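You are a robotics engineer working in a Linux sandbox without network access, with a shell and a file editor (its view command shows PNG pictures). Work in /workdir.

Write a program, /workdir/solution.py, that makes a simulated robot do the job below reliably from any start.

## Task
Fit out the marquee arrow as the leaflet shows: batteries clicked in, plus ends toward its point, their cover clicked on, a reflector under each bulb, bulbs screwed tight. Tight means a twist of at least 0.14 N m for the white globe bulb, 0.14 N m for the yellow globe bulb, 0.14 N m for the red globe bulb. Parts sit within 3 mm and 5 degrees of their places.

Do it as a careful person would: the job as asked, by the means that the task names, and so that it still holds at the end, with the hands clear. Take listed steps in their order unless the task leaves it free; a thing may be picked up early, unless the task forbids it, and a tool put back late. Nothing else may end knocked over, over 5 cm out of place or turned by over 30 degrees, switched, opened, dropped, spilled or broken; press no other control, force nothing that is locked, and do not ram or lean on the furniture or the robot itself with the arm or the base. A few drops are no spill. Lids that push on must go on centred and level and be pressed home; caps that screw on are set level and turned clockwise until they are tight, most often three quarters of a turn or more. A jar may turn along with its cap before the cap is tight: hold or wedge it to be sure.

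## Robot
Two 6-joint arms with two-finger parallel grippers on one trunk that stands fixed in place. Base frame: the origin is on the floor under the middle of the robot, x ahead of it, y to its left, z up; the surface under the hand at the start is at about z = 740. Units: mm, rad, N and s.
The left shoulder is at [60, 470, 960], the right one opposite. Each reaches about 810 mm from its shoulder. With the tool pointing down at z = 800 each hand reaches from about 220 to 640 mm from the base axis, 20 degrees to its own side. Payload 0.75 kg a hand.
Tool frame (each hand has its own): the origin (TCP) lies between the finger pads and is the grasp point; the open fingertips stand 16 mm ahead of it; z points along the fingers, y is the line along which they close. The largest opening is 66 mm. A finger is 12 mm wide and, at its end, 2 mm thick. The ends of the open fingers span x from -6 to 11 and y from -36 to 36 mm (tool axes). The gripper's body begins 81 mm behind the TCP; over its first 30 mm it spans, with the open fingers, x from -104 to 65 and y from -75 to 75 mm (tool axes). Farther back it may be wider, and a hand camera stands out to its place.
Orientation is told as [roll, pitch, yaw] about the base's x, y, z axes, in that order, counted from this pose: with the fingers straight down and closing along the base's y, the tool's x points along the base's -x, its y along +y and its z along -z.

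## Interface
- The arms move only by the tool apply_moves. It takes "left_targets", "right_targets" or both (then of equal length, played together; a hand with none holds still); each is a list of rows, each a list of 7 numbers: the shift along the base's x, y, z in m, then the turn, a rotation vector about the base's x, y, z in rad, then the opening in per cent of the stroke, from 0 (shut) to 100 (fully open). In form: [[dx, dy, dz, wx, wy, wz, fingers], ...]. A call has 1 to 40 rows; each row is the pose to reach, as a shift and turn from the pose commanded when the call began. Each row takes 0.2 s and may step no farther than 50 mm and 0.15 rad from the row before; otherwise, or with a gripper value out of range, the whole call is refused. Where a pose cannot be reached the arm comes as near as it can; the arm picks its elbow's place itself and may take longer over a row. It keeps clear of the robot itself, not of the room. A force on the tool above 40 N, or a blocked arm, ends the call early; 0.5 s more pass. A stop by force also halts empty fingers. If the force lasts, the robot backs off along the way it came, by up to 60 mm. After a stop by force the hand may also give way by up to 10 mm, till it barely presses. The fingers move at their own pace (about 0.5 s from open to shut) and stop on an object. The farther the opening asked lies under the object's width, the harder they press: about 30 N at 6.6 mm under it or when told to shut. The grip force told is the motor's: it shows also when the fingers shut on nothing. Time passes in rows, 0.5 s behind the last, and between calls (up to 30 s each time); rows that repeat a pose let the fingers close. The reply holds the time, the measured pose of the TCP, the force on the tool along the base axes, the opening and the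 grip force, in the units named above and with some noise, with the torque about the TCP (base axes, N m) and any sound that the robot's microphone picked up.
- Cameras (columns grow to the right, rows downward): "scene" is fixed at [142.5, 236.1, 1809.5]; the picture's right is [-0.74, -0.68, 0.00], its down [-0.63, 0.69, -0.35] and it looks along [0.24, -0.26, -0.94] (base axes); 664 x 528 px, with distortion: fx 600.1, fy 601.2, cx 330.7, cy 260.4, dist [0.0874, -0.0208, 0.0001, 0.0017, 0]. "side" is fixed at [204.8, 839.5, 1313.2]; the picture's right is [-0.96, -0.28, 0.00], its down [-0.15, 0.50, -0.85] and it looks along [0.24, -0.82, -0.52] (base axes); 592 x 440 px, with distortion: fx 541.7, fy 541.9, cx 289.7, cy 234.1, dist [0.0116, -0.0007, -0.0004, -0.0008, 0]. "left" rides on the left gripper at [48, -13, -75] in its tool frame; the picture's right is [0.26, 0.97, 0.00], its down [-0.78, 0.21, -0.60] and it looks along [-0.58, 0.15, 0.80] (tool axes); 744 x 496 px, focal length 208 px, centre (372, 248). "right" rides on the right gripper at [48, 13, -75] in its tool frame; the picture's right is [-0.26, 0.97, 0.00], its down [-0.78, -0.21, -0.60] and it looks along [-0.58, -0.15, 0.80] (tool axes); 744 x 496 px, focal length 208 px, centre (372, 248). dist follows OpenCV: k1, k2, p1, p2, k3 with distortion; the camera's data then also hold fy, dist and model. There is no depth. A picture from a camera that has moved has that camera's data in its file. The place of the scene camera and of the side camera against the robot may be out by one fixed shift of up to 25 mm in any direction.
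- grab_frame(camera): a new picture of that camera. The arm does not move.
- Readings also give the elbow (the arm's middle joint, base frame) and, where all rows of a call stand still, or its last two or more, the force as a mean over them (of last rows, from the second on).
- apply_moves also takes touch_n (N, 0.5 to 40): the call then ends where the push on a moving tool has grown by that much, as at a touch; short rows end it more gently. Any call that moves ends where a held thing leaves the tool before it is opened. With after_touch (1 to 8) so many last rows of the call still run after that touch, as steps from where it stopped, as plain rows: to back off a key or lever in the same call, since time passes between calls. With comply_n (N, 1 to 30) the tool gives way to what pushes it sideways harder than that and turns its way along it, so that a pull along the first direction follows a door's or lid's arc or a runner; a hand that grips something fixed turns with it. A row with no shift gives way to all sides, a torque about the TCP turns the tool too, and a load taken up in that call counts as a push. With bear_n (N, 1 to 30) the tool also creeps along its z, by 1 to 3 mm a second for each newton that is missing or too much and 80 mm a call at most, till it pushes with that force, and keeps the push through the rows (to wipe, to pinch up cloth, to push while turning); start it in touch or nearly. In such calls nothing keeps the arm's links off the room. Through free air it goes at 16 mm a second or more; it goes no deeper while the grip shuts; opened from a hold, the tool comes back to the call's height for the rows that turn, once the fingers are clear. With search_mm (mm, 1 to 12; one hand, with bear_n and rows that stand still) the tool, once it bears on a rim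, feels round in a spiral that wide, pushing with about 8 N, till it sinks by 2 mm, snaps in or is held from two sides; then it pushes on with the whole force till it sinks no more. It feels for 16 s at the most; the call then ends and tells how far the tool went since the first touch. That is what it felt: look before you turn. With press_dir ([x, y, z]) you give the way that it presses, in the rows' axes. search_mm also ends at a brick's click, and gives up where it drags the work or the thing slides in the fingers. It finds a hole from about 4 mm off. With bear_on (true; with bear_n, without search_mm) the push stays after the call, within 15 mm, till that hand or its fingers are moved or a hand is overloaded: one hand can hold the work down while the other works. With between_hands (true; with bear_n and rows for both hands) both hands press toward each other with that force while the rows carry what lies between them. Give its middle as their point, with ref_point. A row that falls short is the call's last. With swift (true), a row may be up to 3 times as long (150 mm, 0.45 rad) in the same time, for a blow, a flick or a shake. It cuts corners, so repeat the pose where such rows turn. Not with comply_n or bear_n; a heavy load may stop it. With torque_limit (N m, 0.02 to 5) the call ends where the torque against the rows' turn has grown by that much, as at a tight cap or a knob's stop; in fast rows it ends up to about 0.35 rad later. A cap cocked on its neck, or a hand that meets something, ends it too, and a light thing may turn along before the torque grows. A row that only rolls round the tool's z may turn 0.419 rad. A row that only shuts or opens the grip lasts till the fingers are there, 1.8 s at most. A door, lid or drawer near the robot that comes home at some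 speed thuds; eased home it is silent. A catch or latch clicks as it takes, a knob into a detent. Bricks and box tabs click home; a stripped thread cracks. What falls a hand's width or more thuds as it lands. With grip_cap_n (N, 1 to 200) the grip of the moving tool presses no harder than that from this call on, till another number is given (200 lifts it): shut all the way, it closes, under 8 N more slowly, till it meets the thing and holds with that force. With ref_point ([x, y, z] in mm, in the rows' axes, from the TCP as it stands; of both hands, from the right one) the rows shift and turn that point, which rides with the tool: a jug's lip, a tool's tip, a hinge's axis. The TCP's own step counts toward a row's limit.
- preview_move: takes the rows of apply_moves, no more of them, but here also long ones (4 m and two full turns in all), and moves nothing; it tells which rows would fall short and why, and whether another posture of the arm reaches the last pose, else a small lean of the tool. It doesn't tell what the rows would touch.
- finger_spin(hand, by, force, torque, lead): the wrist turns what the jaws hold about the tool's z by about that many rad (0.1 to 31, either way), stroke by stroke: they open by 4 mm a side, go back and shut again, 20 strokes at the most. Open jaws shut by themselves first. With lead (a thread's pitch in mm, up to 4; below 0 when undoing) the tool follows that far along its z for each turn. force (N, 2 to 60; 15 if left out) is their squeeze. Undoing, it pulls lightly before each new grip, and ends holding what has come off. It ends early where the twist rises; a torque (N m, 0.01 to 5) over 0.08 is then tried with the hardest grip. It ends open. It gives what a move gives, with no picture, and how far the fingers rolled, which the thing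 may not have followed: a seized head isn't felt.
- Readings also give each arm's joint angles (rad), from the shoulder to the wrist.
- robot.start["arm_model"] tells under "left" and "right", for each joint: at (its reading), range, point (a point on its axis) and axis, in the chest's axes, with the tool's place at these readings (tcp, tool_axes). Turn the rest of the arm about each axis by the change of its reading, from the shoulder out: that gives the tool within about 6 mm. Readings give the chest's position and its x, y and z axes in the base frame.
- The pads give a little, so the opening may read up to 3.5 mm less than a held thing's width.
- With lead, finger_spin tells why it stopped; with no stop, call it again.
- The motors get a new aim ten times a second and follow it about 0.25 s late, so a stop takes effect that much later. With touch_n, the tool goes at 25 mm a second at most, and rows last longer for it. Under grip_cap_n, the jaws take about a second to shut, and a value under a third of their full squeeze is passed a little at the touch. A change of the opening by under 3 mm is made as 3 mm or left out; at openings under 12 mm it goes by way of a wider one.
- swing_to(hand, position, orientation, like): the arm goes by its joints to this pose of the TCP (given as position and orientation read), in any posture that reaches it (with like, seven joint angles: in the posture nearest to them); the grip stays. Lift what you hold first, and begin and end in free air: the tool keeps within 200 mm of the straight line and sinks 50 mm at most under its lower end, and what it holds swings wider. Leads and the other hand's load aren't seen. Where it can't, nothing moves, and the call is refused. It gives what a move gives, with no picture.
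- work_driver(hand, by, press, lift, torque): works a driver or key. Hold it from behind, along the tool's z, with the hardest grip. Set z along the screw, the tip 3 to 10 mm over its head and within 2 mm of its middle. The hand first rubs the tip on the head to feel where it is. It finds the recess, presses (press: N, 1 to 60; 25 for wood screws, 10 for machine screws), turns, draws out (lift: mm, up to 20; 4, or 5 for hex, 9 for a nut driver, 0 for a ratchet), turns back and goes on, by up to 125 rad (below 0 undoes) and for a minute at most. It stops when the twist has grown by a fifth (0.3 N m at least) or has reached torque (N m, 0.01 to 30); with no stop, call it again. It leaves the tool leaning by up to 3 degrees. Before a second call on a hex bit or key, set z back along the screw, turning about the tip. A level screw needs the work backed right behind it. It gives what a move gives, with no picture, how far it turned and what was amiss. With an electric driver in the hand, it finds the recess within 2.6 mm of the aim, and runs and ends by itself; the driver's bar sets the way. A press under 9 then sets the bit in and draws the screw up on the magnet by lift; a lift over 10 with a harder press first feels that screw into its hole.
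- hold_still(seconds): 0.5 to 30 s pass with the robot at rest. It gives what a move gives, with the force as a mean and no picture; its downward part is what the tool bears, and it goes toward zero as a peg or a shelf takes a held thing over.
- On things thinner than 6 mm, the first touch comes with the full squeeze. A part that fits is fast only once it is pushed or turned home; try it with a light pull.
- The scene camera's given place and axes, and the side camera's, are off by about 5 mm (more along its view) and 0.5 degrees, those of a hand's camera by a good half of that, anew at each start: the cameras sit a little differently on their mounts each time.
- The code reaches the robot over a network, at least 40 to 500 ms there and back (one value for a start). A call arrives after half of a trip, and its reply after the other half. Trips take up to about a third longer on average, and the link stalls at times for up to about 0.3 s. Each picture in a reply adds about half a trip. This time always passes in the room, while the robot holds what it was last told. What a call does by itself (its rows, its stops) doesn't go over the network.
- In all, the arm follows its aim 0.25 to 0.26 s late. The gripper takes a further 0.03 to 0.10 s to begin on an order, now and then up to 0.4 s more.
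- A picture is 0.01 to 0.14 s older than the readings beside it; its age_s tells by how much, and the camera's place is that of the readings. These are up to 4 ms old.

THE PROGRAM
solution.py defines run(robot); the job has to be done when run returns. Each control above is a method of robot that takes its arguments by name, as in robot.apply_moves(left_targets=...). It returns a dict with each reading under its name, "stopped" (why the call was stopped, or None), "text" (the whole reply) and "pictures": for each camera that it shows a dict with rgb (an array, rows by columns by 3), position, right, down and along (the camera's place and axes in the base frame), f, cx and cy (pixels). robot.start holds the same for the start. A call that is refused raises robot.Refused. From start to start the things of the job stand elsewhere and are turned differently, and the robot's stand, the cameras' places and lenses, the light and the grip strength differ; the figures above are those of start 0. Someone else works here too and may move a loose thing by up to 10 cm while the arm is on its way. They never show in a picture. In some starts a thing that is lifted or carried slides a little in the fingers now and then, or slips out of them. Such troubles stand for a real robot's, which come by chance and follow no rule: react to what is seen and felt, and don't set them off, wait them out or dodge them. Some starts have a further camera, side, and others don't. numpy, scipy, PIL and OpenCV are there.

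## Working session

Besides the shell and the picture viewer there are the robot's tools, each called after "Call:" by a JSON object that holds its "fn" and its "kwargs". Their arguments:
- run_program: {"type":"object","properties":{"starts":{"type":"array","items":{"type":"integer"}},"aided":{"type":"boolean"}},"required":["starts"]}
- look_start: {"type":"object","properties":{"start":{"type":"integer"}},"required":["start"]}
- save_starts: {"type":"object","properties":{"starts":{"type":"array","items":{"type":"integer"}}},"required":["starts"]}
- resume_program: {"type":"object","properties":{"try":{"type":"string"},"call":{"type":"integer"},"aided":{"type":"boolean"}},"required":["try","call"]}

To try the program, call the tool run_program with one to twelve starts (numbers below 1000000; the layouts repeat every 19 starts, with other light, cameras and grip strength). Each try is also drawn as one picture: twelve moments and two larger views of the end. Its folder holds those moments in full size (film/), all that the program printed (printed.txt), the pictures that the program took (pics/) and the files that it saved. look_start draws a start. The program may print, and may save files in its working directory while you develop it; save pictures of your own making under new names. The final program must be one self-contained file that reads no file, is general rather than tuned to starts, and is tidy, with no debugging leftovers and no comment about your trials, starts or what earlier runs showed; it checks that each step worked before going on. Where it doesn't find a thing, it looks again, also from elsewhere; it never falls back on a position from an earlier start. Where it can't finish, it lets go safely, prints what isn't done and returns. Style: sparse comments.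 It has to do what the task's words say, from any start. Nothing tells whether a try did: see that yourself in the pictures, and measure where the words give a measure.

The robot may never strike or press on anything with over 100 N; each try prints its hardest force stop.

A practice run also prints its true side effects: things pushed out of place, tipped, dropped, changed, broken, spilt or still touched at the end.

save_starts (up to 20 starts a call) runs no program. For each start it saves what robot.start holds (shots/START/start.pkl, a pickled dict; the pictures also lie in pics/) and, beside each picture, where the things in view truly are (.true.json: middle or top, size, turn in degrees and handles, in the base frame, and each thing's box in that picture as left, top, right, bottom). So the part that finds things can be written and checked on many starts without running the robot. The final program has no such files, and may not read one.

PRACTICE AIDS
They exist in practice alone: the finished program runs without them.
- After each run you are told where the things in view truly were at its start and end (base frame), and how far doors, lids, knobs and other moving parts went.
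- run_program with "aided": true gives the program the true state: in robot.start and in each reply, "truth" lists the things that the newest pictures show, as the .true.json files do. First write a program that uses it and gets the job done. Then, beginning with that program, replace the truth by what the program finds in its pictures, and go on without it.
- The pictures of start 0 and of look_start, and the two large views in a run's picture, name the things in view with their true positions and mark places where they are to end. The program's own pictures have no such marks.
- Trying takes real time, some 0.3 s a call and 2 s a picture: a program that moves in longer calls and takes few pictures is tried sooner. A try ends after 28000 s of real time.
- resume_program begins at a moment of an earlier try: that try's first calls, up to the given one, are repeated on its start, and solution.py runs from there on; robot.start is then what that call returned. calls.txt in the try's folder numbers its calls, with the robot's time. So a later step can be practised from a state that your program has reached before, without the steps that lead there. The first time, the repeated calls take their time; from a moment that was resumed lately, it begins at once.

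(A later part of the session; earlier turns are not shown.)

Call:
{"fn": "run_program", "kwargs": {"starts": [166,167,168,169,170,171,172,173,174,175,176,177], "aided": true}}

```text
start 166: the program ran to its end; ended at 1736 s after 1148 calls; force stops 0; side effects: none; picture: runs/054_start166/film.png
truly, at the start (base frame, mm): red marquee arrow middle [454.0, -16.0, 752.0], turned -169.0 degrees; silver reflector middle [427.0, 423.0, 752.0], turned 84.0 degrees; silver reflector middle [418.0, 346.0, 752.0], turned 84.0 degrees; silver reflector middle [410.0, 268.0, 752.0], turned 84.0 degrees; silver reflector middle [546.0, 371.0, 752.0], turned 170.0 degrees; silver reflector middle [508.0, 294.0, 752.0], turned 84.0 degrees; green battery middle [342.0, 425.0, 751.0], turned -96.0 degrees; green battery middle [334.0, 355.0, 751.0], turned 84.0 degrees; green battery middle [326.0, 286.0, 751.0], turned -96.0 degrees; battery cover middle [353.0, -252.0, 754.0], turned 49.0 degrees; white globe bulb middle [449.0, -348.0, 775.0], turned 94.0 degrees; white globe bulb middle [532.0, -229.0, 775.0], turned 94.0 degrees; yellow globe bulb middle [541.0, -377.0, 775.0], turned 94.0 degrees; yellow globe bulb middle [444.0, -269.0, 775.0], turned 94.0 degrees; red globe bulb middle [601.0, -189.0, 755.0], turned 79.0 degrees; reflector tray middle [443.0, 343.0, 746.0], turned -96.0 degrees
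truly, at the end (base frame, mm): red marquee arrow middle [430.0, -17.0, 752.0], turned -171.0 degrees; silver reflector middle [497.0, -7.0, 753.0], turned -11.0 degrees; silver reflector middle [427.0, -18.0, 753.0], turned 81.0 degrees; silver reflector middle [382.0, -70.0, 753.0], turned -155.0 degrees; silver reflector middle [319.0, -34.0, 753.0], turned 122.0 degrees; silver reflector middle [367.0, 19.0, 753.0], turned 82.0 degrees; green battery middle [566.0, 5.0, 756.0], turned -170.0 degrees; green battery middle [569.0, -12.0, 756.0], turned -170.0 degrees; green battery middle [563.0, 23.0, 756.0], turned -171.0 degrees; battery cover middle [566.0, 5.0, 769.0], turned 9.0 degrees; white globe bulb middle [428.0, -17.0, 781.0], turned -28.0 degrees; white globe bulb middle [497.0, -6.0, 781.0], turned -49.0 degrees; yellow globe bulb middle [382.0, -70.0, 781.0], turned -25.0 degrees; yellow globe bulb middle [367.0, 18.0, 781.0], turned -38.0 degrees; red globe bulb middle [320.0, -35.0, 781.0], turned 41.0 degrees; reflector tray middle [443.0, 343.0, 746.0], turned -96.0 degrees
Trying again: the cover does not go in
Trying again: the cover cannot be put in as it is held

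start 167: the program ran to its end; ended at 1392 s after 872 calls; force stops 0; side effects: none; picture: runs/054_start167/film.png
truly, at the start (base frame, mm): red marquee arrow middle [508.0, 11.0, 752.0], turned 172.0 degrees; silver reflector middle [474.0, 422.0, 752.0], turned 92.0 degrees; silver reflector middle [476.0, 344.0, 752.0], turned 92.0 degrees; silver reflector middle [478.0, 266.0, 752.0], turned 92.0 degrees; silver reflector middle [570.0, 388.0, 752.0], turned 92.0 degrees; silver reflector middle [572.0, 304.0, 752.0], turned 92.0 degrees; green battery middle [389.0, 411.0, 751.0], turned -88.0 degrees; green battery middle [391.0, 341.0, 751.0], turned 92.0 degrees; green battery middle [393.0, 271.0, 751.0], turned -88.0 degrees; battery cover middle [401.0, -305.0, 754.0], turned -90.0 degrees; white globe bulb middle [488.0, -345.0, 775.0], turned 90.0 degrees; white globe bulb middle [727.0, -312.0, 755.0], turned 176.0 degrees; yellow globe bulb middle [578.0, -379.0, 775.0], turned 90.0 degrees; yellow globe bulb middle [488.0, -265.0, 775.0], turned 90.0 degrees; red globe bulb middle [448.0, -208.0, 766.0], turned -117.0 degrees; bulb tray middle [488.0, -305.0, 749.0], turned -90.0 degrees
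truly, at the end (base frame, mm): red marquee arrow middle [488.0, 12.0, 752.0], turned 166.0 degrees; silver reflector middle [554.0, -5.0, 753.0], turned 138.0 degrees; silver reflector middle [486.0, 12.0, 753.0], turned 97.0 degrees; silver reflector middle [424.0, -18.0, 753.0], turned 169.0 degrees; silver reflector middle [445.0, 68.0, 753.0], turned 48.0 degrees; silver reflector middle [380.0, 38.0, 753.0], turned 15.0 degrees; green battery middle [622.0, -22.0, 756.0], turned 166.0 degrees; green battery middle [618.0, -39.0, 757.0], turned 167.0 degrees; green battery middle [627.0, -4.0, 756.0], turned 166.0 degrees; battery cover middle [622.0, -22.0, 769.0], turned 167.0 degrees; white globe bulb middle [487.0, 12.0, 781.0], turned -64.0 degrees; white globe bulb middle [554.0, -5.0, 781.0], turned -39.0 degrees; yellow globe bulb middle [423.0, -18.0, 781.0], turned -64.0 degrees; yellow globe bulb middle [445.0, 69.0, 781.0], turned -74.0 degrees; red globe bulb middle [380.0, 39.0, 781.0], turned -31.0 degrees; reflector tray middle [501.0, 345.0, 746.0], turned -89.0 degrees

start 168: the program ran to its end; ended at 1200 s after 750 calls; force stops 0; side effects: none; picture: runs/054_start168/film.png
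truly, at the start (base frame, mm): red marquee arrow middle [472.0, 77.0, 752.0], turned -85.0 degrees; silver reflector middle [421.0, 498.0, 752.0], turned 91.0 degrees; silver reflector middle [422.0, 420.0, 752.0], turned 91.0 degrees; silver reflector middle [422.0, 342.0, 752.0], turned 91.0 degrees; silver reflector middle [516.0, 463.0, 752.0], turned 91.0 degrees; silver reflector middle [517.0, 379.0, 752.0], turned 91.0 degrees; green battery middle [336.0, 489.0, 751.0], turned -89.0 degrees; green battery middle [337.0, 419.0, 751.0], turned 91.0 degrees; green battery middle [337.0, 349.0, 751.0], turned -89.0 degrees; battery cover middle [366.0, -213.0, 754.0], turned -91.0 degrees; white globe bulb middle [438.0, -295.0, 775.0], turned 90.0 degrees; white globe bulb middle [528.0, -181.0, 775.0], turned 90.0 degrees; yellow globe bulb middle [528.0, -329.0, 775.0], turned 90.0 degrees; yellow globe bulb middle [438.0, -215.0, 775.0], turned 90.0 degrees; red globe bulb middle [688.0, -272.0, 755.0], turned -170.0 degrees; reflector tray middle [447.0, 420.0, 746.0], turned -89.0 degrees
truly, at the end (base frame, mm): red marquee arrow middle [452.0, 74.0, 752.0], turned -77.0 degrees; silver reflector middle [508.0, 29.0, 753.0], turned 163.0 degrees; silver reflector middle [437.0, 140.0, 753.0], turned 15.0 degrees; silver reflector middle [452.0, 71.0, 753.0], turned 44.0 degrees; silver reflector middle [420.0, 9.0, 753.0], turned -18.0 degrees; silver reflector middle [476.0, -36.0, 753.0], turned 99.0 degrees; green battery middle [421.0, 208.0, 756.0], turned -78.0 degrees; green battery middle [438.0, 212.0, 756.0], turned -78.0 degrees; green battery middle [403.0, 204.0, 756.0], turned -78.0 degrees; battery cover middle [421.0, 208.0,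 769.0], turned -77.0 degrees; white globe bulb middle [452.0, 72.0, 781.0], turned 94.0 degrees; white globe bulb middle [436.0, 140.0, 781.0], turned -117.0 degrees; yellow globe bulb middle [508.0, 29.0, 781.0], turned -62.0 degrees; yellow globe bulb middle [420.0, 9.0, 781.0], turned -101.0 degrees; red globe bulb middle [477.0, -35.0, 781.0], turned 48.0 degrees; reflector tray middle [447.0, 420.0, 746.0], turned -89.0 degrees

start 169: the program ran to its end; ended at 1261 s after 801 calls; force stops 0; side effects: none; picture: runs/054_start169/film.png
truly, at the start (base frame, mm): red marquee arrow middle [429.0, 44.0, 752.0], turned -90.0 degrees; silver reflector middle [375.0, 462.0, 752.0], turned 87.0 degrees; silver reflector middle [371.0, 384.0, 752.0], turned 87.0 degrees; silver reflector middle [367.0, 306.0, 752.0], turned 87.0 degrees; silver reflector middle [468.0, 421.0, 752.0], turned 87.0 degrees; silver reflector middle [464.0, 337.0, 752.0], turned 87.0 degrees; green battery middle [290.0, 458.0, 751.0], turned -93.0 degrees; green battery middle [286.0, 388.0, 751.0], turned 87.0 degrees; green battery middle [282.0, 318.0, 751.0], turned -93.0 degrees; battery cover middle [325.0, -304.0, 754.0], turned -86.0 degrees; white globe bulb middle [416.0, -338.0, 775.0], turned 93.0 degrees; white globe bulb middle [362.0, -289.0, 766.0], turned -8.0 degrees; yellow globe bulb middle [507.0, -367.0, 775.0], turned 93.0 degrees; yellow globe bulb middle [411.0, -258.0, 775.0], turned 93.0 degrees; red globe bulb middle [537.0, -273.0, 773.0], turned -113.0 degrees; reflector tray middle [396.0, 383.0, 746.0], turned -93.0 degrees
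truly, at the end (base frame, mm): red marquee arrow middle [397.0, 34.0, 752.0], turned -83.0 degrees; silver reflector middle [389.0, 101.0, 753.0], turned -87.0 degrees; silver reflector middle [397.0, 32.0, 753.0], turned -17.0 degrees; silver reflector middle [449.0, -17.0, 753.0], turned 83.0 degrees; silver reflector middle [410.0, -78.0, 753.0], turned 102.0 degrees; silver reflector middle [359.0, -27.0, 753.0], turned -17.0 degrees; green battery middle [382.0, 171.0, 756.0], turned -84.0 degrees; green battery middle [399.0, 173.0, 756.0], turned -84.0 degrees; green battery middle [364.0, 169.0, 757.0], turned -84.0 degrees; battery cover middle [382.0, 171.0, 769.0], turned -83.0 degrees; white globe bulb middle [389.0, 101.0, 781.0], turned -80.0 degrees; white globe bulb middle [397.0, 32.0, 781.0], turned 135.0 degrees; yellow globe bulb middle [448.0, -17.0, 781.0], turned -90.0 degrees; yellow globe bulb middle [359.0, -27.0, 781.0], turned -109.0 degrees; red globe bulb middle [410.0, -78.0, 781.0], turned 35.0 degrees; reflector tray middle [395.0, 383.0, 746.0], turned -93.0 degrees

start 170: the program ran to its end; ended at 1297 s after 821 calls; force stops 0; side effects: none; picture: runs/054_start170/film.png
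truly, at the start (base frame, mm): red marquee arrow middle [453.0, -77.0, 752.0], turned -91.0 degrees; silver reflector middle [376.0, 377.0, 752.0], turned 84.0 degrees; silver reflector middle [367.0, 299.0, 752.0], turned 84.0 degrees; silver reflector middle [359.0, 222.0, 752.0], turned 84.0 degrees; silver reflector middle [467.0, 292.0, 752.0], turned -139.0 degrees; silver reflector middle [485.0, 216.0, 752.0], turned 163.0 degrees; green battery middle [291.0, 378.0, 751.0], turned -96.0 degrees; green battery middle [283.0, 309.0, 751.0], turned 84.0 degrees; green battery middle [275.0, 239.0, 751.0], turned -96.0 degrees; battery cover middle [308.0, -358.0, 754.0], turned -48.0 degrees; white globe bulb middle [388.0, -445.0, 775.0], turned 90.0 degrees; white globe bulb middle [560.0, -434.0, 755.0], turned -75.0 degrees; yellow globe bulb middle [478.0, -479.0, 775.0], turned 90.0 degrees; yellow globe bulb middle [388.0, -365.0, 775.0], turned 90.0 degrees; red globe bulb middle [478.0, -405.0, 775.0], turned 90.0 degrees; bulb tray middle [388.0, -405.0, 749.0], turned -90.0 degrees
truly, at the end (base frame, mm): red marquee arrow middle [436.0, -66.0, 752.0], turned -83.0 degrees; silver reflector middle [428.0, 1.0, 753.0], turned 30.0 degrees; silver reflector middle [437.0, -67.0, 753.0], turned -19.0 degrees; silver reflector middle [488.0, -116.0, 753.0], turned 110.0 degrees; silver reflector middle [399.0, -126.0, 753.0], turned 117.0 degrees; silver reflector middle [449.0, -177.0, 753.0], turned 80.0 degrees; green battery middle [420.0, 71.0, 756.0], turned -84.0 degrees; green battery middle [438.0, 73.0, 756.0], turned -84.0 degrees; green battery middle [402.0, 69.0, 756.0], turned -84.0 degrees; battery cover middle [420.0, 71.0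, 769.0], turned -84.0 degrees; white globe bulb middle [428.0, 1.0, 781.0], turned -74.0 degrees; white globe bulb middle [436.0, -68.0, 781.0], turned -172.0 degrees; yellow globe bulb middle [487.0, -116.0, 781.0], turned -83.0 degrees; yellow globe bulb middle [398.0, -127.0, 781.0], turned -104.0 degrees; red globe bulb middle [449.0, -177.0, 781.0], turned -94.0 degrees; bulb tray middle [387.0, -406.0, 749.0], turned -90.0 degrees
Trying again: stopped in row 10 (right hand): the held thing left the tool; the commanded pose is now the measured one
Trying again: the cover is not where it was seen

start 171: the program ran to its end; ended at 1561 s after 891 calls; force stops 0; side effects: none; picture: runs/054_start171/film.png
truly, at the start (base frame, mm): red marquee arrow middle [523.0, -23.0, 752.0], turned -95.0 degrees; silver reflector middle [457.0, 395.0, 752.0], turned 90.0 degrees; silver reflector middle [457.0, 317.0, 752.0], turned 90.0 degrees; silver reflector middle [458.0, 239.0, 752.0], turned 90.0 degrees; silver reflector middle [573.0, 343.0, 752.0], turned 12.0 degrees; silver reflector middle [587.0, 251.0, 752.0], turned -27.0 degrees; green battery middle [372.0, 386.0, 751.0], turned -90.0 degrees; green battery middle [372.0, 316.0, 751.0], turned 90.0 degrees; green battery middle [373.0, 246.0, 751.0], turned -90.0 degrees; battery cover middle [401.0, -355.0, 754.0], turned -90.0 degrees; white globe bulb middle [488.0, -395.0, 775.0], turned 90.0 degrees; white globe bulb middle [690.0, -273.0, 755.0], turned 143.0 degrees; yellow globe bulb middle [578.0, -429.0, 775.0], turned 90.0 degrees; yellow globe bulb middle [488.0, -315.0, 775.0], turned 90.0 degrees; red globe bulb middle [578.0, -355.0, 775.0], turned 90.0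 degrees; reflector tray middle [482.0, 317.0, 746.0], turned -90.0 degrees
truly, at the end (base frame, mm): red marquee arrow middle [494.0, -36.0, 752.0], turned -93.0 degrees; silver reflector middle [537.0, -94.0, 753.0], turned -81.0 degrees; silver reflector middle [497.0, 32.0, 753.0], turned -15.0 degrees; silver reflector middle [495.0, -38.0, 753.0], turned -2.0 degrees; silver reflector middle [447.0, -91.0, 753.0], turned -100.0 degrees; silver reflector middle [490.0, -149.0, 753.0], turned -179.0 degrees; green battery middle [500.0, 101.0, 756.0], turned -93.0 degrees; green battery middle [518.0, 101.0, 756.0], turned -92.0 degrees; green battery middle [482.0, 102.0, 756.0], turned -93.0 degrees; battery cover middle [500.0, 101.0, 769.0], turned 87.0 degrees; white globe bulb middle [494.0, -38.0, 781.0], turned -102.0 degrees; white globe bulb middle [497.0, 31.0, 781.0], turned -163.0 degrees; yellow globe bulb middle [537.0, -94.0, 781.0], turned -92.0 degrees; yellow globe bulb middle [447.0, -90.0, 781.0], turned -112.0 degrees; red globe bulb middle [489.0, -148.0, 781.0], turned -122.0 degrees; bulb tray middle [487.0, -356.0, 749.0], turned -90.0 degrees
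Trying again: the reflector is not where it was seen

start 172: the program ran to its end; ended at 1259 s after 773 calls; force stops 0; side effects: none; picture: runs/054_start172/film.png
truly, at the start (base frame, mm): red marquee arrow middle [446.0, 20.0, 752.0], turned -93.0 degrees; silver reflector middle [363.0, 443.0, 752.0], turned 90.0 degrees; silver reflector middle [363.0, 365.0, 752.0], turned 90.0 degrees; silver reflector middle [363.0, 287.0, 752.0], turned 90.0 degrees; silver reflector middle [482.0, 427.0, 752.0], turned -34.0 degrees; silver reflector middle [458.0, 323.0, 752.0], turned 90.0 degrees; green battery middle [278.0, 435.0, 751.0], turned -90.0 degrees; green battery middle [278.0, 365.0, 751.0], turned 90.0 degrees; green battery middle [278.0, 295.0, 751.0], turned -90.0 degrees; battery cover middle [301.0, -305.0, 754.0], turned -90.0 degrees; white globe bulb middle [388.0, -345.0, 775.0], turned 90.0 degrees; white globe bulb middle [478.0, -231.0, 775.0], turned 90.0 degrees; yellow globe bulb middle [478.0, -379.0, 775.0], turned 90.0 degrees; yellow globe bulb middle [388.0, -265.0, 775.0], turned 90.0 degrees; red globe bulb middle [543.0, -223.0, 755.0], turned 168.0 degrees; bulb tray middle [388.0, -305.0, 749.0], turned -90.0 degrees
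truly, at the end (base frame, mm): red marquee arrow middle [422.0, 19.0, 752.0], turned -98.0 degrees; silver reflector middle [432.0, 86.0, 753.0], turned -109.0 degrees; silver reflector middle [422.0, 17.0, 753.0], turned 160.0 degrees; silver reflector middle [458.0, -43.0, 753.0], turned -99.0 degrees; silver reflector middle [370.0, -30.0, 753.0], turned 17.0 degrees; silver reflector middle [406.0, -91.0, 753.0], turned 120.0 degrees; green battery middle [442.0, 156.0, 756.0], turned -99.0 degrees; green battery middle [459.0, 153.0, 756.0], turned -99.0 degrees; green battery middle [424.0, 158.0, 756.0], turned -99.0 degrees; battery cover middle [442.0, 156.0, 769.0], turned -98.0 degrees; white globe bulb middle [422.0, 17.0, 781.0], turned 32.0 degrees; white globe bulb middle [432.0, 87.0, 781.0], turned 11.0 degrees; yellow globe bulb middle [459.0, -42.0, 781.0], turned 44.0 degrees; yellow globe bulb middle [370.0, -30.0, 781.0], turned 22.0 degrees; red globe bulb middle [406.0, -92.0, 781.0], turned 17.0 degrees; reflector tray middle [388.0, 365.0, 746.0], turned -90.0 degrees

start 173: the program ran to its end; ended at 1880 s after 1156 calls; force stops 0; side effects: none; picture: runs/054_start173/film.png
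truly, at the start (base frame, mm): red marquee arrow middle [457.0, 23.0, 752.0], turned -178.0 degrees; silver reflector middle [420.0, 405.0, 752.0], turned 90.0 degrees; silver reflector middle [420.0, 327.0, 752.0], turned 90.0 degrees; silver reflector middle [420.0, 249.0, 752.0], turned 90.0 degrees; silver reflector middle [515.0, 369.0, 752.0], turned 90.0 degrees; silver reflector middle [559.0, 291.0, 752.0], turned -156.0 degrees; green battery middle [335.0, 398.0, 751.0], turned -90.0 degrees; green battery middle [335.0, 328.0, 751.0], turned 90.0 degrees; green battery middle [335.0, 258.0, 751.0], turned -90.0 degrees; battery cover middle [359.0, -311.0, 754.0], turned -117.0 degrees; white globe bulb middle [447.0, -393.0, 775.0], turned 91.0 degrees; white globe bulb middle [572.0, -274.0, 773.0], turned -58.0 degrees; yellow globe bulb middle [538.0, -425.0, 775.0], turned 91.0 degrees; yellow globe bulb middle [446.0, -313.0, 775.0], turned 91.0 degrees; red globe bulb middle [536.0, -351.0, 775.0], turned 91.0 degrees; reflector tray middle [445.0, 327.0, 746.0], turned -90.0 degrees
truly, at the end (base frame, mm): red marquee arrow middle [439.0, 14.0, 752.0], turned 180.0 degrees; silver reflector middle [507.0, 13.0, 753.0], turned 119.0 degrees; silver reflector middle [437.0, 13.0, 753.0], turned 68.0 degrees; silver reflector middle [383.0, -30.0, 753.0], turned 170.0 degrees; silver reflector middle [383.0, 58.0, 753.0], turned 69.0 degrees; silver reflector middle [327.0, 14.0, 753.0], turned 145.0 degrees; green battery middle [577.0, 13.0, 756.0], turned 179.0 degrees; green battery middle [577.0, -5.0, 756.0], turned -180.0 degrees; green battery middle [578.0, 31.0, 756.0], turned 179.0 degrees; battery cover middle [577.0, 13.0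, 769.0], turned 179.0 degrees; white globe bulb middle [437.0, 14.0, 781.0], turned -29.0 degrees; white globe bulb middle [507.0, 14.0, 781.0], turned 151.0 degrees; yellow globe bulb middle [383.0, -31.0, 781.0], turned -29.0 degrees; yellow globe bulb middle [384.0, 59.0, 781.0], turned -38.0 degrees; red globe bulb middle [327.0, 14.0, 781.0], turned -29.0 degrees; reflector tray middle [445.0, 328.0, 746.0], turned -90.0 degrees
Trying again: the battery cannot be put in as it is held
Trying again: the cover does not go in

start 174: the program ran to its end; ended at 1620 s after 878 calls; force stops 0; side effects: none; picture: runs/054_start174/film.png
truly, at the start (base frame, mm): red marquee arrow middle [463.0, -20.0, 752.0], turned -90.0 degrees; silver reflector middle [440.0, 422.0, 752.0], turned 80.0 degrees; silver reflector middle [426.0, 345.0, 752.0], turned 80.0 degrees; silver reflector middle [413.0, 268.0, 752.0], turned 80.0 degrees; silver reflector middle [527.0, 370.0, 752.0], turned 80.0 degrees; silver reflector middle [513.0, 287.0, 752.0], turned 80.0 degrees; green battery middle [355.0, 429.0, 751.0], turned -100.0 degrees; green battery middle [343.0, 360.0, 751.0], turned 80.0 degrees; green battery middle [330.0, 291.0, 751.0], turned -100.0 degrees; battery cover middle [350.0, -353.0, 754.0], turned -89.0 degrees; white globe bulb middle [437.0, -392.0, 775.0], turned 91.0 degrees; white globe bulb middle [649.0, -269.0, 755.0], turned -109.0 degrees; yellow globe bulb middle [528.0, -424.0, 775.0], turned 91.0 degrees; yellow globe bulb middle [436.0, -312.0, 775.0], turned 91.0 degrees; red globe bulb middle [526.0, -350.0, 775.0], turned 91.0 degrees; reflector tray middle [451.0, 341.0, 746.0], turned -100.0 degrees
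truly, at the end (base frame, mm): red marquee arrow middle [436.0, -22.0, 752.0], turned -82.0 degrees; silver reflector middle [426.0, 46.0, 753.0], turned -52.0 degrees; silver reflector middle [436.0, -24.0, 753.0], turned -31.0 degrees; silver reflector middle [489.0, -70.0, 753.0], turned 119.0 degrees; silver reflector middle [400.0, -83.0, 753.0], turned -18.0 degrees; silver reflector middle [453.0, -132.0, 753.0], turned -132.0 degrees; green battery middle [416.0, 115.0, 756.0], turned -82.0 degrees; green battery middle [434.0, 118.0, 756.0], turned -82.0 degrees; green battery middle [398.0, 112.0, 756.0], turned -82.0 degrees; battery cover middle [416.0, 115.0, 769.0], turned 99.0 degrees; white globe bulb middle [437.0, -24.0, 781.0], turned -90.0 degrees; white globe bulb middle [426.0, 46.0, 781.0], turned 89.0 degrees; yellow globe bulb middle [489.0, -70.0, 781.0], turned -90.0 degrees; yellow globe bulb middle [400.0, -84.0, 781.0], turned -109.0 degrees; red globe bulb middle [453.0, -132.0, 781.0], turned -100.0 degrees; bulb tray middle [434.0, -352.0, 749.0], turned -89.0 degrees
Trying again: the reflector is not where it was seen
Trying again: stopped in row 2 (right hand): the held thing left the tool; the commanded pose is now the measured one

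start 175: the program ran to its end; ended at 1413 s after 801 calls; force stops 0; side effects: none; picture: runs/054_start175/film.png
truly, at the start (base frame, mm): red marquee arrow middle [413.0, -20.0, 752.0], turned -90.0 degrees; silver reflector middle [366.0, 392.0, 752.0], turned 90.0 degrees; silver reflector middle [365.0, 314.0, 752.0], turned 90.0 degrees; silver reflector middle [365.0, 236.0, 752.0], turned 90.0 degrees; silver reflector middle [498.0, 343.0, 752.0], turned -150.0 degrees; silver reflector middle [460.0, 271.0, 752.0], turned 90.0 degrees; green battery middle [280.0, 384.0, 751.0], turned -90.0 degrees; green battery middle [280.0, 314.0, 751.0], turned 90.0 degrees; green battery middle [280.0, 244.0, 751.0], turned -90.0 degrees; battery cover middle [317.0, -327.0, 754.0], turned -80.0 degrees; white globe bulb middle [388.0, -395.0, 775.0], turned 90.0 degrees; white globe bulb middle [550.0, -262.0, 755.0], turned 94.0 degrees; yellow globe bulb middle [478.0, -429.0, 775.0], turned 90.0 degrees; yellow globe bulb middle [388.0, -315.0, 775.0], turned 90.0 degrees; red globe bulb middle [627.0, -331.0, 762.0], turned 160.0 degrees; bulb tray middle [388.0, -355.0, 749.0], turned -90.0 degrees
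truly, at the end (base frame, mm): red marquee arrow middle [400.0, -26.0, 752.0], turned -82.0 degrees; silver reflector middle [390.0, 42.0, 753.0], turned 28.0 degrees; silver reflector middle [400.0, -28.0, 753.0], turned -13.0 degrees; silver reflector middle [452.0, -75.0, 753.0], turned -63.0 degrees; silver reflector middle [416.0, -137.0, 753.0], turned 98.0 degrees; silver reflector middle [364.0, -87.0, 753.0], turned -15.0 degrees; green battery middle [381.0, 111.0, 756.0], turned -82.0 degrees; green battery middle [399.0, 114.0, 756.0], turned -82.0 degrees; green battery middle [363.0, 108.0, 756.0], turned -83.0 degrees; battery cover middle [381.0, 111.0, 769.0], turned -82.0 degrees; white globe bulb middle [391.0, 42.0, 781.0], turned -71.0 degrees; white globe bulb middle [401.0, -28.0, 781.0], turned 178.0 degrees; yellow globe bulb middle [453.0, -75.0, 781.0], turned -82.0 degrees; yellow globe bulb middle [364.0, -87.0, 781.0], turned -102.0 degrees; red globe bulb middle [416.0, -136.0, 781.0], turned -11.0 degrees; bulb tray middle [388.0, -355.0, 749.0], turned -90.0 degrees

start 176: the program ran to its end; ended at 1394 s after 752 calls; force stops 0; side effects: none; picture: runs/054_start176/film.png
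truly, at the start (base frame, mm): red marquee arrow middle [418.0, -21.0, 752.0], turned -89.0 degrees; silver reflector middle [363.0, 393.0, 752.0], turned 90.0 degrees; silver reflector middle [363.0, 315.0, 752.0], turned 90.0 degrees; silver reflector middle [363.0, 237.0, 752.0], turned 90.0 degrees; silver reflector middle [497.0, 364.0, 752.0], turned -142.0 degrees; silver reflector middle [491.0, 253.0, 752.0], turned -152.0 degrees; green battery middle [278.0, 385.0, 751.0], turned -90.0 degrees; green battery middle [278.0, 315.0, 751.0], turned 90.0 degrees; green battery middle [278.0, 245.0, 751.0], turned -90.0 degrees; battery cover middle [338.0, -360.0, 754.0], turned -87.0 degrees; white globe bulb middle [427.0, -395.0, 775.0], turned 93.0 degrees; white globe bulb middle [345.0, -291.0, 759.0], turned -74.0 degrees; yellow globe bulb middle [519.0, -423.0, 775.0], turned 93.0 degrees; yellow globe bulb middle [422.0, -315.0, 775.0], turned 93.0 degrees; red globe bulb middle [514.0, -350.0, 775.0], turned 93.0 degrees; bulb tray middle [425.0, -355.0, 749.0], turned -87.0 degrees
truly, at the end (base frame, mm): red marquee arrow middle [401.0, -26.0, 752.0], turned -98.0 degrees; silver reflector middle [410.0, 41.0, 753.0], turned 43.0 degrees; silver reflector middle [438.0, -87.0, 753.0], turned -142.0 degrees; silver reflector middle [401.0, -27.0, 753.0], turned 52.0 degrees; silver reflector middle [350.0, -75.0, 753.0], turned 130.0 degrees; silver reflector middle [386.0, -137.0, 753.0], turned 140.0 degrees; green battery middle [420.0, 111.0, 756.0], turned -98.0 degrees; green battery middle [438.0, 108.0, 756.0], turned -99.0 degrees; green battery middle [402.0, 113.0, 757.0], turned -98.0 degrees; battery cover middle [420.0,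 111.0, 769.0], turned -97.0 degrees; white globe bulb middle [410.0, 41.0, 781.0], turned -54.0 degrees; white globe bulb middle [401.0, -28.0, 781.0], turned -34.0 degrees; yellow globe bulb middle [438.0, -88.0, 781.0], turned -44.0 degrees; yellow globe bulb middle [349.0, -75.0, 781.0], turned -64.0 degrees; red globe bulb middle [386.0, -137.0, 781.0], turned -64.0 degrees; orange t-shirt middle [547.0, -640.0, 775.0], its own corners (two of the hem, then the upper outer ends) [[466.0, -635.0, 742.0], [542.0, -617.0, 741.0], [563.0, -738.0, 741.0], [486.0, -567.0, 743.0]], the middle of its top edge [639.0, -693.0, 742.0], 17% lying open

start 177: the program ran to its end; ended at 1435 s after 859 calls; force stops 0; side effects: none; picture: runs/054_start177/film.png
truly, at the start (base frame, mm): red marquee arrow middle [514.0, 31.0, 752.0], turned -92.0 degrees; silver reflector middle [409.0, 490.0, 752.0], turned 96.0 degrees; silver reflector middle [417.0, 412.0, 752.0], turned 96.0 degrees; silver reflector middle [425.0, 335.0, 752.0], turned 96.0 degrees; silver reflector middle [507.0, 464.0, 752.0], turned 96.0 degrees; silver reflector middle [516.0, 380.0, 752.0], turned 96.0 degrees; green battery middle [326.0, 474.0, 751.0], turned -84.0 degrees; green battery middle [332.0, 404.0, 751.0], turned 96.0 degrees; green battery middle [339.0, 334.0, 751.0], turned -84.0 degrees; battery cover middle [366.0, -305.0, 754.0], turned -92.0 degrees; white globe bulb middle [451.0, -349.0, 775.0], turned 88.0 degrees; white globe bulb middle [622.0, -233.0, 766.0], turned -10.0 degrees; yellow globe bulb middle [540.0, -386.0, 775.0], turned 88.0 degrees; yellow globe bulb middle [454.0, -269.0, 775.0], turned 88.0 degrees; red globe bulb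 middle [487.0, -204.0, 776.0], turned 74.0 degrees; bulb tray middle [453.0, -309.0, 749.0], turned -92.0 degrees
truly, at the end (base frame, mm): red marquee arrow middle [489.0, 18.0, 752.0], turned -99.0 degrees; silver reflector middle [500.0, 85.0, 753.0], turned -165.0 degrees; silver reflector middle [488.0, 16.0, 753.0], turned 157.0 degrees; silver reflector middle [524.0, -45.0, 753.0], turned -94.0 degrees; silver reflector middle [435.0, -30.0, 753.0], turned 150.0 degrees; silver reflector middle [470.0, -93.0, 753.0], turned 99.0 degrees; green battery middle [510.0, 154.0, 756.0], turned -99.0 degrees; green battery middle [528.0, 151.0, 756.0], turned -100.0 degrees; green battery middle [492.0, 157.0, 756.0], turned -100.0 degrees; battery cover middle [510.0, 154.0, 769.0], turned 81.0 degrees; white globe bulb middle [488.0, 16.0, 781.0], turned 9.0 degrees; white globe bulb middle [499.0, 85.0, 781.0], turned -73.0 degrees; yellow globe bulb middle [524.0, -45.0, 781.0], turned 29.0 degrees; yellow globe bulb middle [435.0, -30.0, 781.0], turned 20.0 degrees; red globe bulb middle [471.0, -93.0, 781.0], turned -11.0 degrees; reflector tray middle [441.0, 415.0, 746.0], turned -84.0 degrees
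```

```bash
cd /workdir; W=150 ./trc 054_start173 2000 | awk '/checkpoint \(.cover/{f=1} /checkpoint \(.reflector., 0/{f=0} f' | grep -v "listed\|trays\|press" | head -75
```

```text
[244] checkpoint ('cover', 0)
[246] scene arrow [366.55 31.91 -2.56] 0.933 False had [366.88 32.18 -2.55] TRUE [366, 35, 752] y-147 t0
[246] route [[366.55, 31.91, -2.56], [386.55, -28.09, -3.34], [366.55, -28.09, -3.6]]
[246] pull left (array([16.55, -63.9 , 25.]), 2.0000888986069337e-06) 22 22
[248] arrow [0.76 0.25 -0.35 -0.55 -0.79 2.53] 0.779 166
[252] pinch 2.8 [-0.51 -0.33 -0.27] TRUE [366, 35, 752] y-147 t0
[253] raise 6 6.13 [2.1 -1.6 -10.3]
[254] slid 6 [2.37 -0.74 12.21 -0.01 0. 0.01] [3.6 -3.2 -7.5] [0.05 0.19 0.27] 3
[260] scene arrow [370.95 -27.08 2.71] 0.924 False had [369.69 -29.28 2.69] TRUE [370, -24, 752] y155 t0
[262] inspect cover [361.37 -314.01 742.96] [-0. 0.02 1.] from [-1.05 -2.05 -1.01] 0.95 57 TRUE [359, -311, 754] y-117 t0
[262] grasp [361.77 -312.46 770.25] slant 0.136 axis in hand [-0.15 -0. -0.99] True 10 24
[266] near [0.03 0.23 0.26] 1 44
[267] settled [-1.19 -0.58 0.08]
[268] gripped 11 25.9 [-1.4 -0.48 -0.22]
[270] held [4.11 0.28 26.86] [-0.15 -0.01 -0.99] moved [-0.1 1.28 0.1 -6.78 -0.84 -2.61] 0.919 34
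[272] held [6.43 0.23 26.51] [-0.17 -0.02 -0.99] moved [2.32 -0.05 -0.35 -8.7 23.95 3.04] 0.787 37
[272] arrow [-0.27 0.15 -0.13 0.68 1.02 -1.21] 0.701 47
[274] held [7.89 0.29 26.39] [-0.23 -0.04 -0.97] moved [1.46 0.06 -0.12 -22.92 59.94 -6.84] 0.596 28
[274] arrow [-0.42 -0.3 -0.05 0.26 0.79 1.71] 0.681 47
[278] peck 0 [-0.98 -0.66 8.94] [-9.5 -8.7 7.]
[282] peck 1 [-0.72 -0.43 6.2] [-1.4 -1.7 6.5]
[294] held [8.08 0.19 24.49] [-0.27 -0.02 -0.96] moved [0.19 -0.1 -1.9 24.69 42.95 6.21] 0.846 33
[294] arrow [1.03 0.13 0.1 -0.26 -0.04 -5.] 0.672 41
[296] held [11.33 0.24 23.85] [-0.25 -0.01 -0.97] moved [3.25 0.05 -0.63 14.51 -16.48 -3.43] 0.732 30
[296] arrow [0.2 -0.18 0.1 0.74 1.15 4.01] 0.75 45
[300] peck 2 [0.35 0.42 5.7] [-1.3 -0.8 4.5]
[312] held [10.62 0.08 24.4] [-0.23 0.01 -0.97] moved [-0.71 -0.16 0.55 16.42 -28.23 0.67] 0.707 29
[312] arrow [-0.94 0.16 -0.09 0.52 1.03 -0.33] 0.754 43
[314] held [10.75 -0.05 24.37] [-0.27 0.02 -0.96] moved [0.13 -0.13 -0.03 14.66 49.53 2.79] 0.659 27
[314] arrow [0.02 0.17 -0.12 0.62 1.33 -0.07] 0.698 44
[316] peck 3 [0.09 0.45 5.65] [-1.4 -1.9 3.7]
[328] held [11.1 -0.14 24.66] [-0.23 0.05 -0.97] moved [0.34 -0.09 0.29 28.92 -41.68 5.79] 0.756 31
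[328] arrow [0.03 -0.05 -0.1 0.69 1.31 -0.71] 0.86 49
[330] held [13.04 -0.53 22.34] [-0.27 0.05 -0.96] moved [1.95 -0.39 -2.32 -2.65 40.84 -1.14] 0.725 29
[330] arrow [-0.17 0.15 -0.2 0.8 1.2 -0.28] 0.821 46
[333] peck 4 [0.78 -0.1 7.13] [3. 1.4 6.]
[338] peck 5 [-0.64 -1.11 5.29] [1. 1.1 3.3]
[350] held [14.28 -0.16 22.01] [-0.31 0.04 -0.95] moved [1.23 0.37 -0.33 -6.49 38.42 0.17] 0.683 28
[350] arrow [-0.08 -0.17 -0.06 0.5 1.05 0.07] 1 45
[352] held [16.74 -0.49 21.71] [-0.3 0.02 -0.95] moved [2.46 -0.33 -0.29 -26.86 -10.65 -1.57] 0.69 29
[352] arrow [0.33 -0.04 0.1 0.51 0.97 -0.75] 0.727 48
[355] peck 6 [0.39 -1.28 5.09] [-5.3 -6. 2.3]
[367] held [16.16 -0.2 22.24] [-0.36 0.01 -0.93] moved [-0.57 0.29 0.52 -10.93 58.92 -7.88] 0.5 21
[367] arrow [0.07 0.15 -0.12 0.84 1.11 0.76] 0.8 44
[369] held [19. -0.2 21.35] [-0.36 0.01 -0.93] moved [2.83 0. -0.89 -0.81 0.11 1.07] 0.705 31
[369] arrow [0.09 -0.27 -0.03 0.74 1.61 -0.3] 0.764 42
[373] peck 7 [0.07 0.82 4.94] [3.8 2.8 7.5]
[385] held [23.91 -0.25 18.32] [-0.37 0. -0.93] moved [4.92 -0.05 -3.03 -3.07 18.71 3.53] 0.696 32
[385] arrow [-0.28 0.11 -0.06 0.61 1.33 -0.33] 0.804 41
[387] held [25.57 -0.19 17.57] [-0.41 -0.02 -0.91] moved [1.65 0.06 -0.76 -21.6 36.65 4.34] 0.609 28
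[387] arrow [-0.05 0.09 0.13 0.65 1.43 0.18] 0.824 42
[389] peck 8 [-1.26 -4.04 5.82] [2.1 3.6 3.8]
[401] held [25.91 -0.23 17.5] [-0.4 -0.03 -0.91] moved [0.34 -0.05 -0.07 -16.13 -4.04 -2.63] 0.589 33
[401] arrow [0.21 -0.09 0.09 0.72 1.3 0.3] 0.76 38
[403] held [26.74 -0.25 17.32] [-0.37 -0.04 -0.93] moved [0.84 -0.01 -0.18 -3.02 -34.8 5.52] 0.564 31
[403] arrow [-0.01 -0.26 -0.09 1.11 1.95 0.12] 0.745 38
[407] peck 9 [1.54 -1.01 6.35] [1.7 3. 6.9]
[412] peck 10 [-1.4 -0.93 6.27] [-6.7 -5.2 1.9]
[414] peck 11 [-0.39 -3.52 5.78] [4.6 4.4 7.1]
[426] held [27.1 0.09 17.84] [-0.37 -0.03 -0.93] moved [0.36 0.34 0.52 3.91 -2.06 1.32] 0.638 30
[426] arrow [-0.4 0.32 -0. 0.25 0.68 -2.29] 0.729 35
[428] held [28.48 -0.01 16.81] [-0.37 -0.02 -0.93] moved [1.38 -0.1 -1.02 12. 0. -2.25] 0.617 29
[428] arrow [0.41 -0.06 -0.01 0.59 1.44 2.42] 0.745 38
[430] peck 12 [1.7 0.43 6.74] [-0.5 1.1 6.]
[435] peck 13 [-2.54 -0.19 3.9] [3.1 5.2 8.3]
[447] held [29.18 0.13 16.42] [-0.4 -0. -0.92] moved [0.7 0.14 -0.39 20.48 30.42 -3.19] 0.761 35
[447] arrow [-0.12 0.09 -0.11 0.44 0.93 -1.72] 0.75 33
[449] held [27.58 0.23 18.7] [-0.32 0. -0.95] moved [-1.6 0.1 2.28 3.68 -81.55 0.1] 0.66 31
[449] arrow [0.05 -0.28 0.19 0.82 1.5 1.82] 0.788 41
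[453] peck 14 [0.68 -2.54 8.08] [-6.1 -5.8 5.7]
[455] held [27.33 0.2 18.47] [-0.34 0.01 -0.94] moved [-0.25 -0.03 -0.22 8.41 15.83 5.54] 0.553 26
[455] arrow [-0.21 0.3 -0.06 0.57 1.28 -1.82] 0.755 37
[458] peck 15 [-1.92 1.6 4.59] [-6.8 -6.7 2.6]
[470] held [26.55 -0.22 17.99] [-0.3 0.02 -0.95] moved [-0.79 -0.42 -0.48 17.73 -41.78 0.1] 0.667 30
[470] arrow [0.06 -0.17 0.03 0.51 1.16 0.27] 0.83 39
```

```bash
cd /workdir && ls && wc -l src/*.py && diff -rq src tmp/src_053 && echo same
```

```text
build.py
dev
pics
py
runs
shots
solution.py
src
start0
sub.py
tmp
trc
tt
   383 src/a_core.py
   280 src/b_see.py
    80 src/c_cal.py
   158 src/d_parts.py
   205 src/e_survey.py
   280 src/f_bench.py
   763 src/g_hand.py
   306 src/h_job.py
  2455 total
same
```

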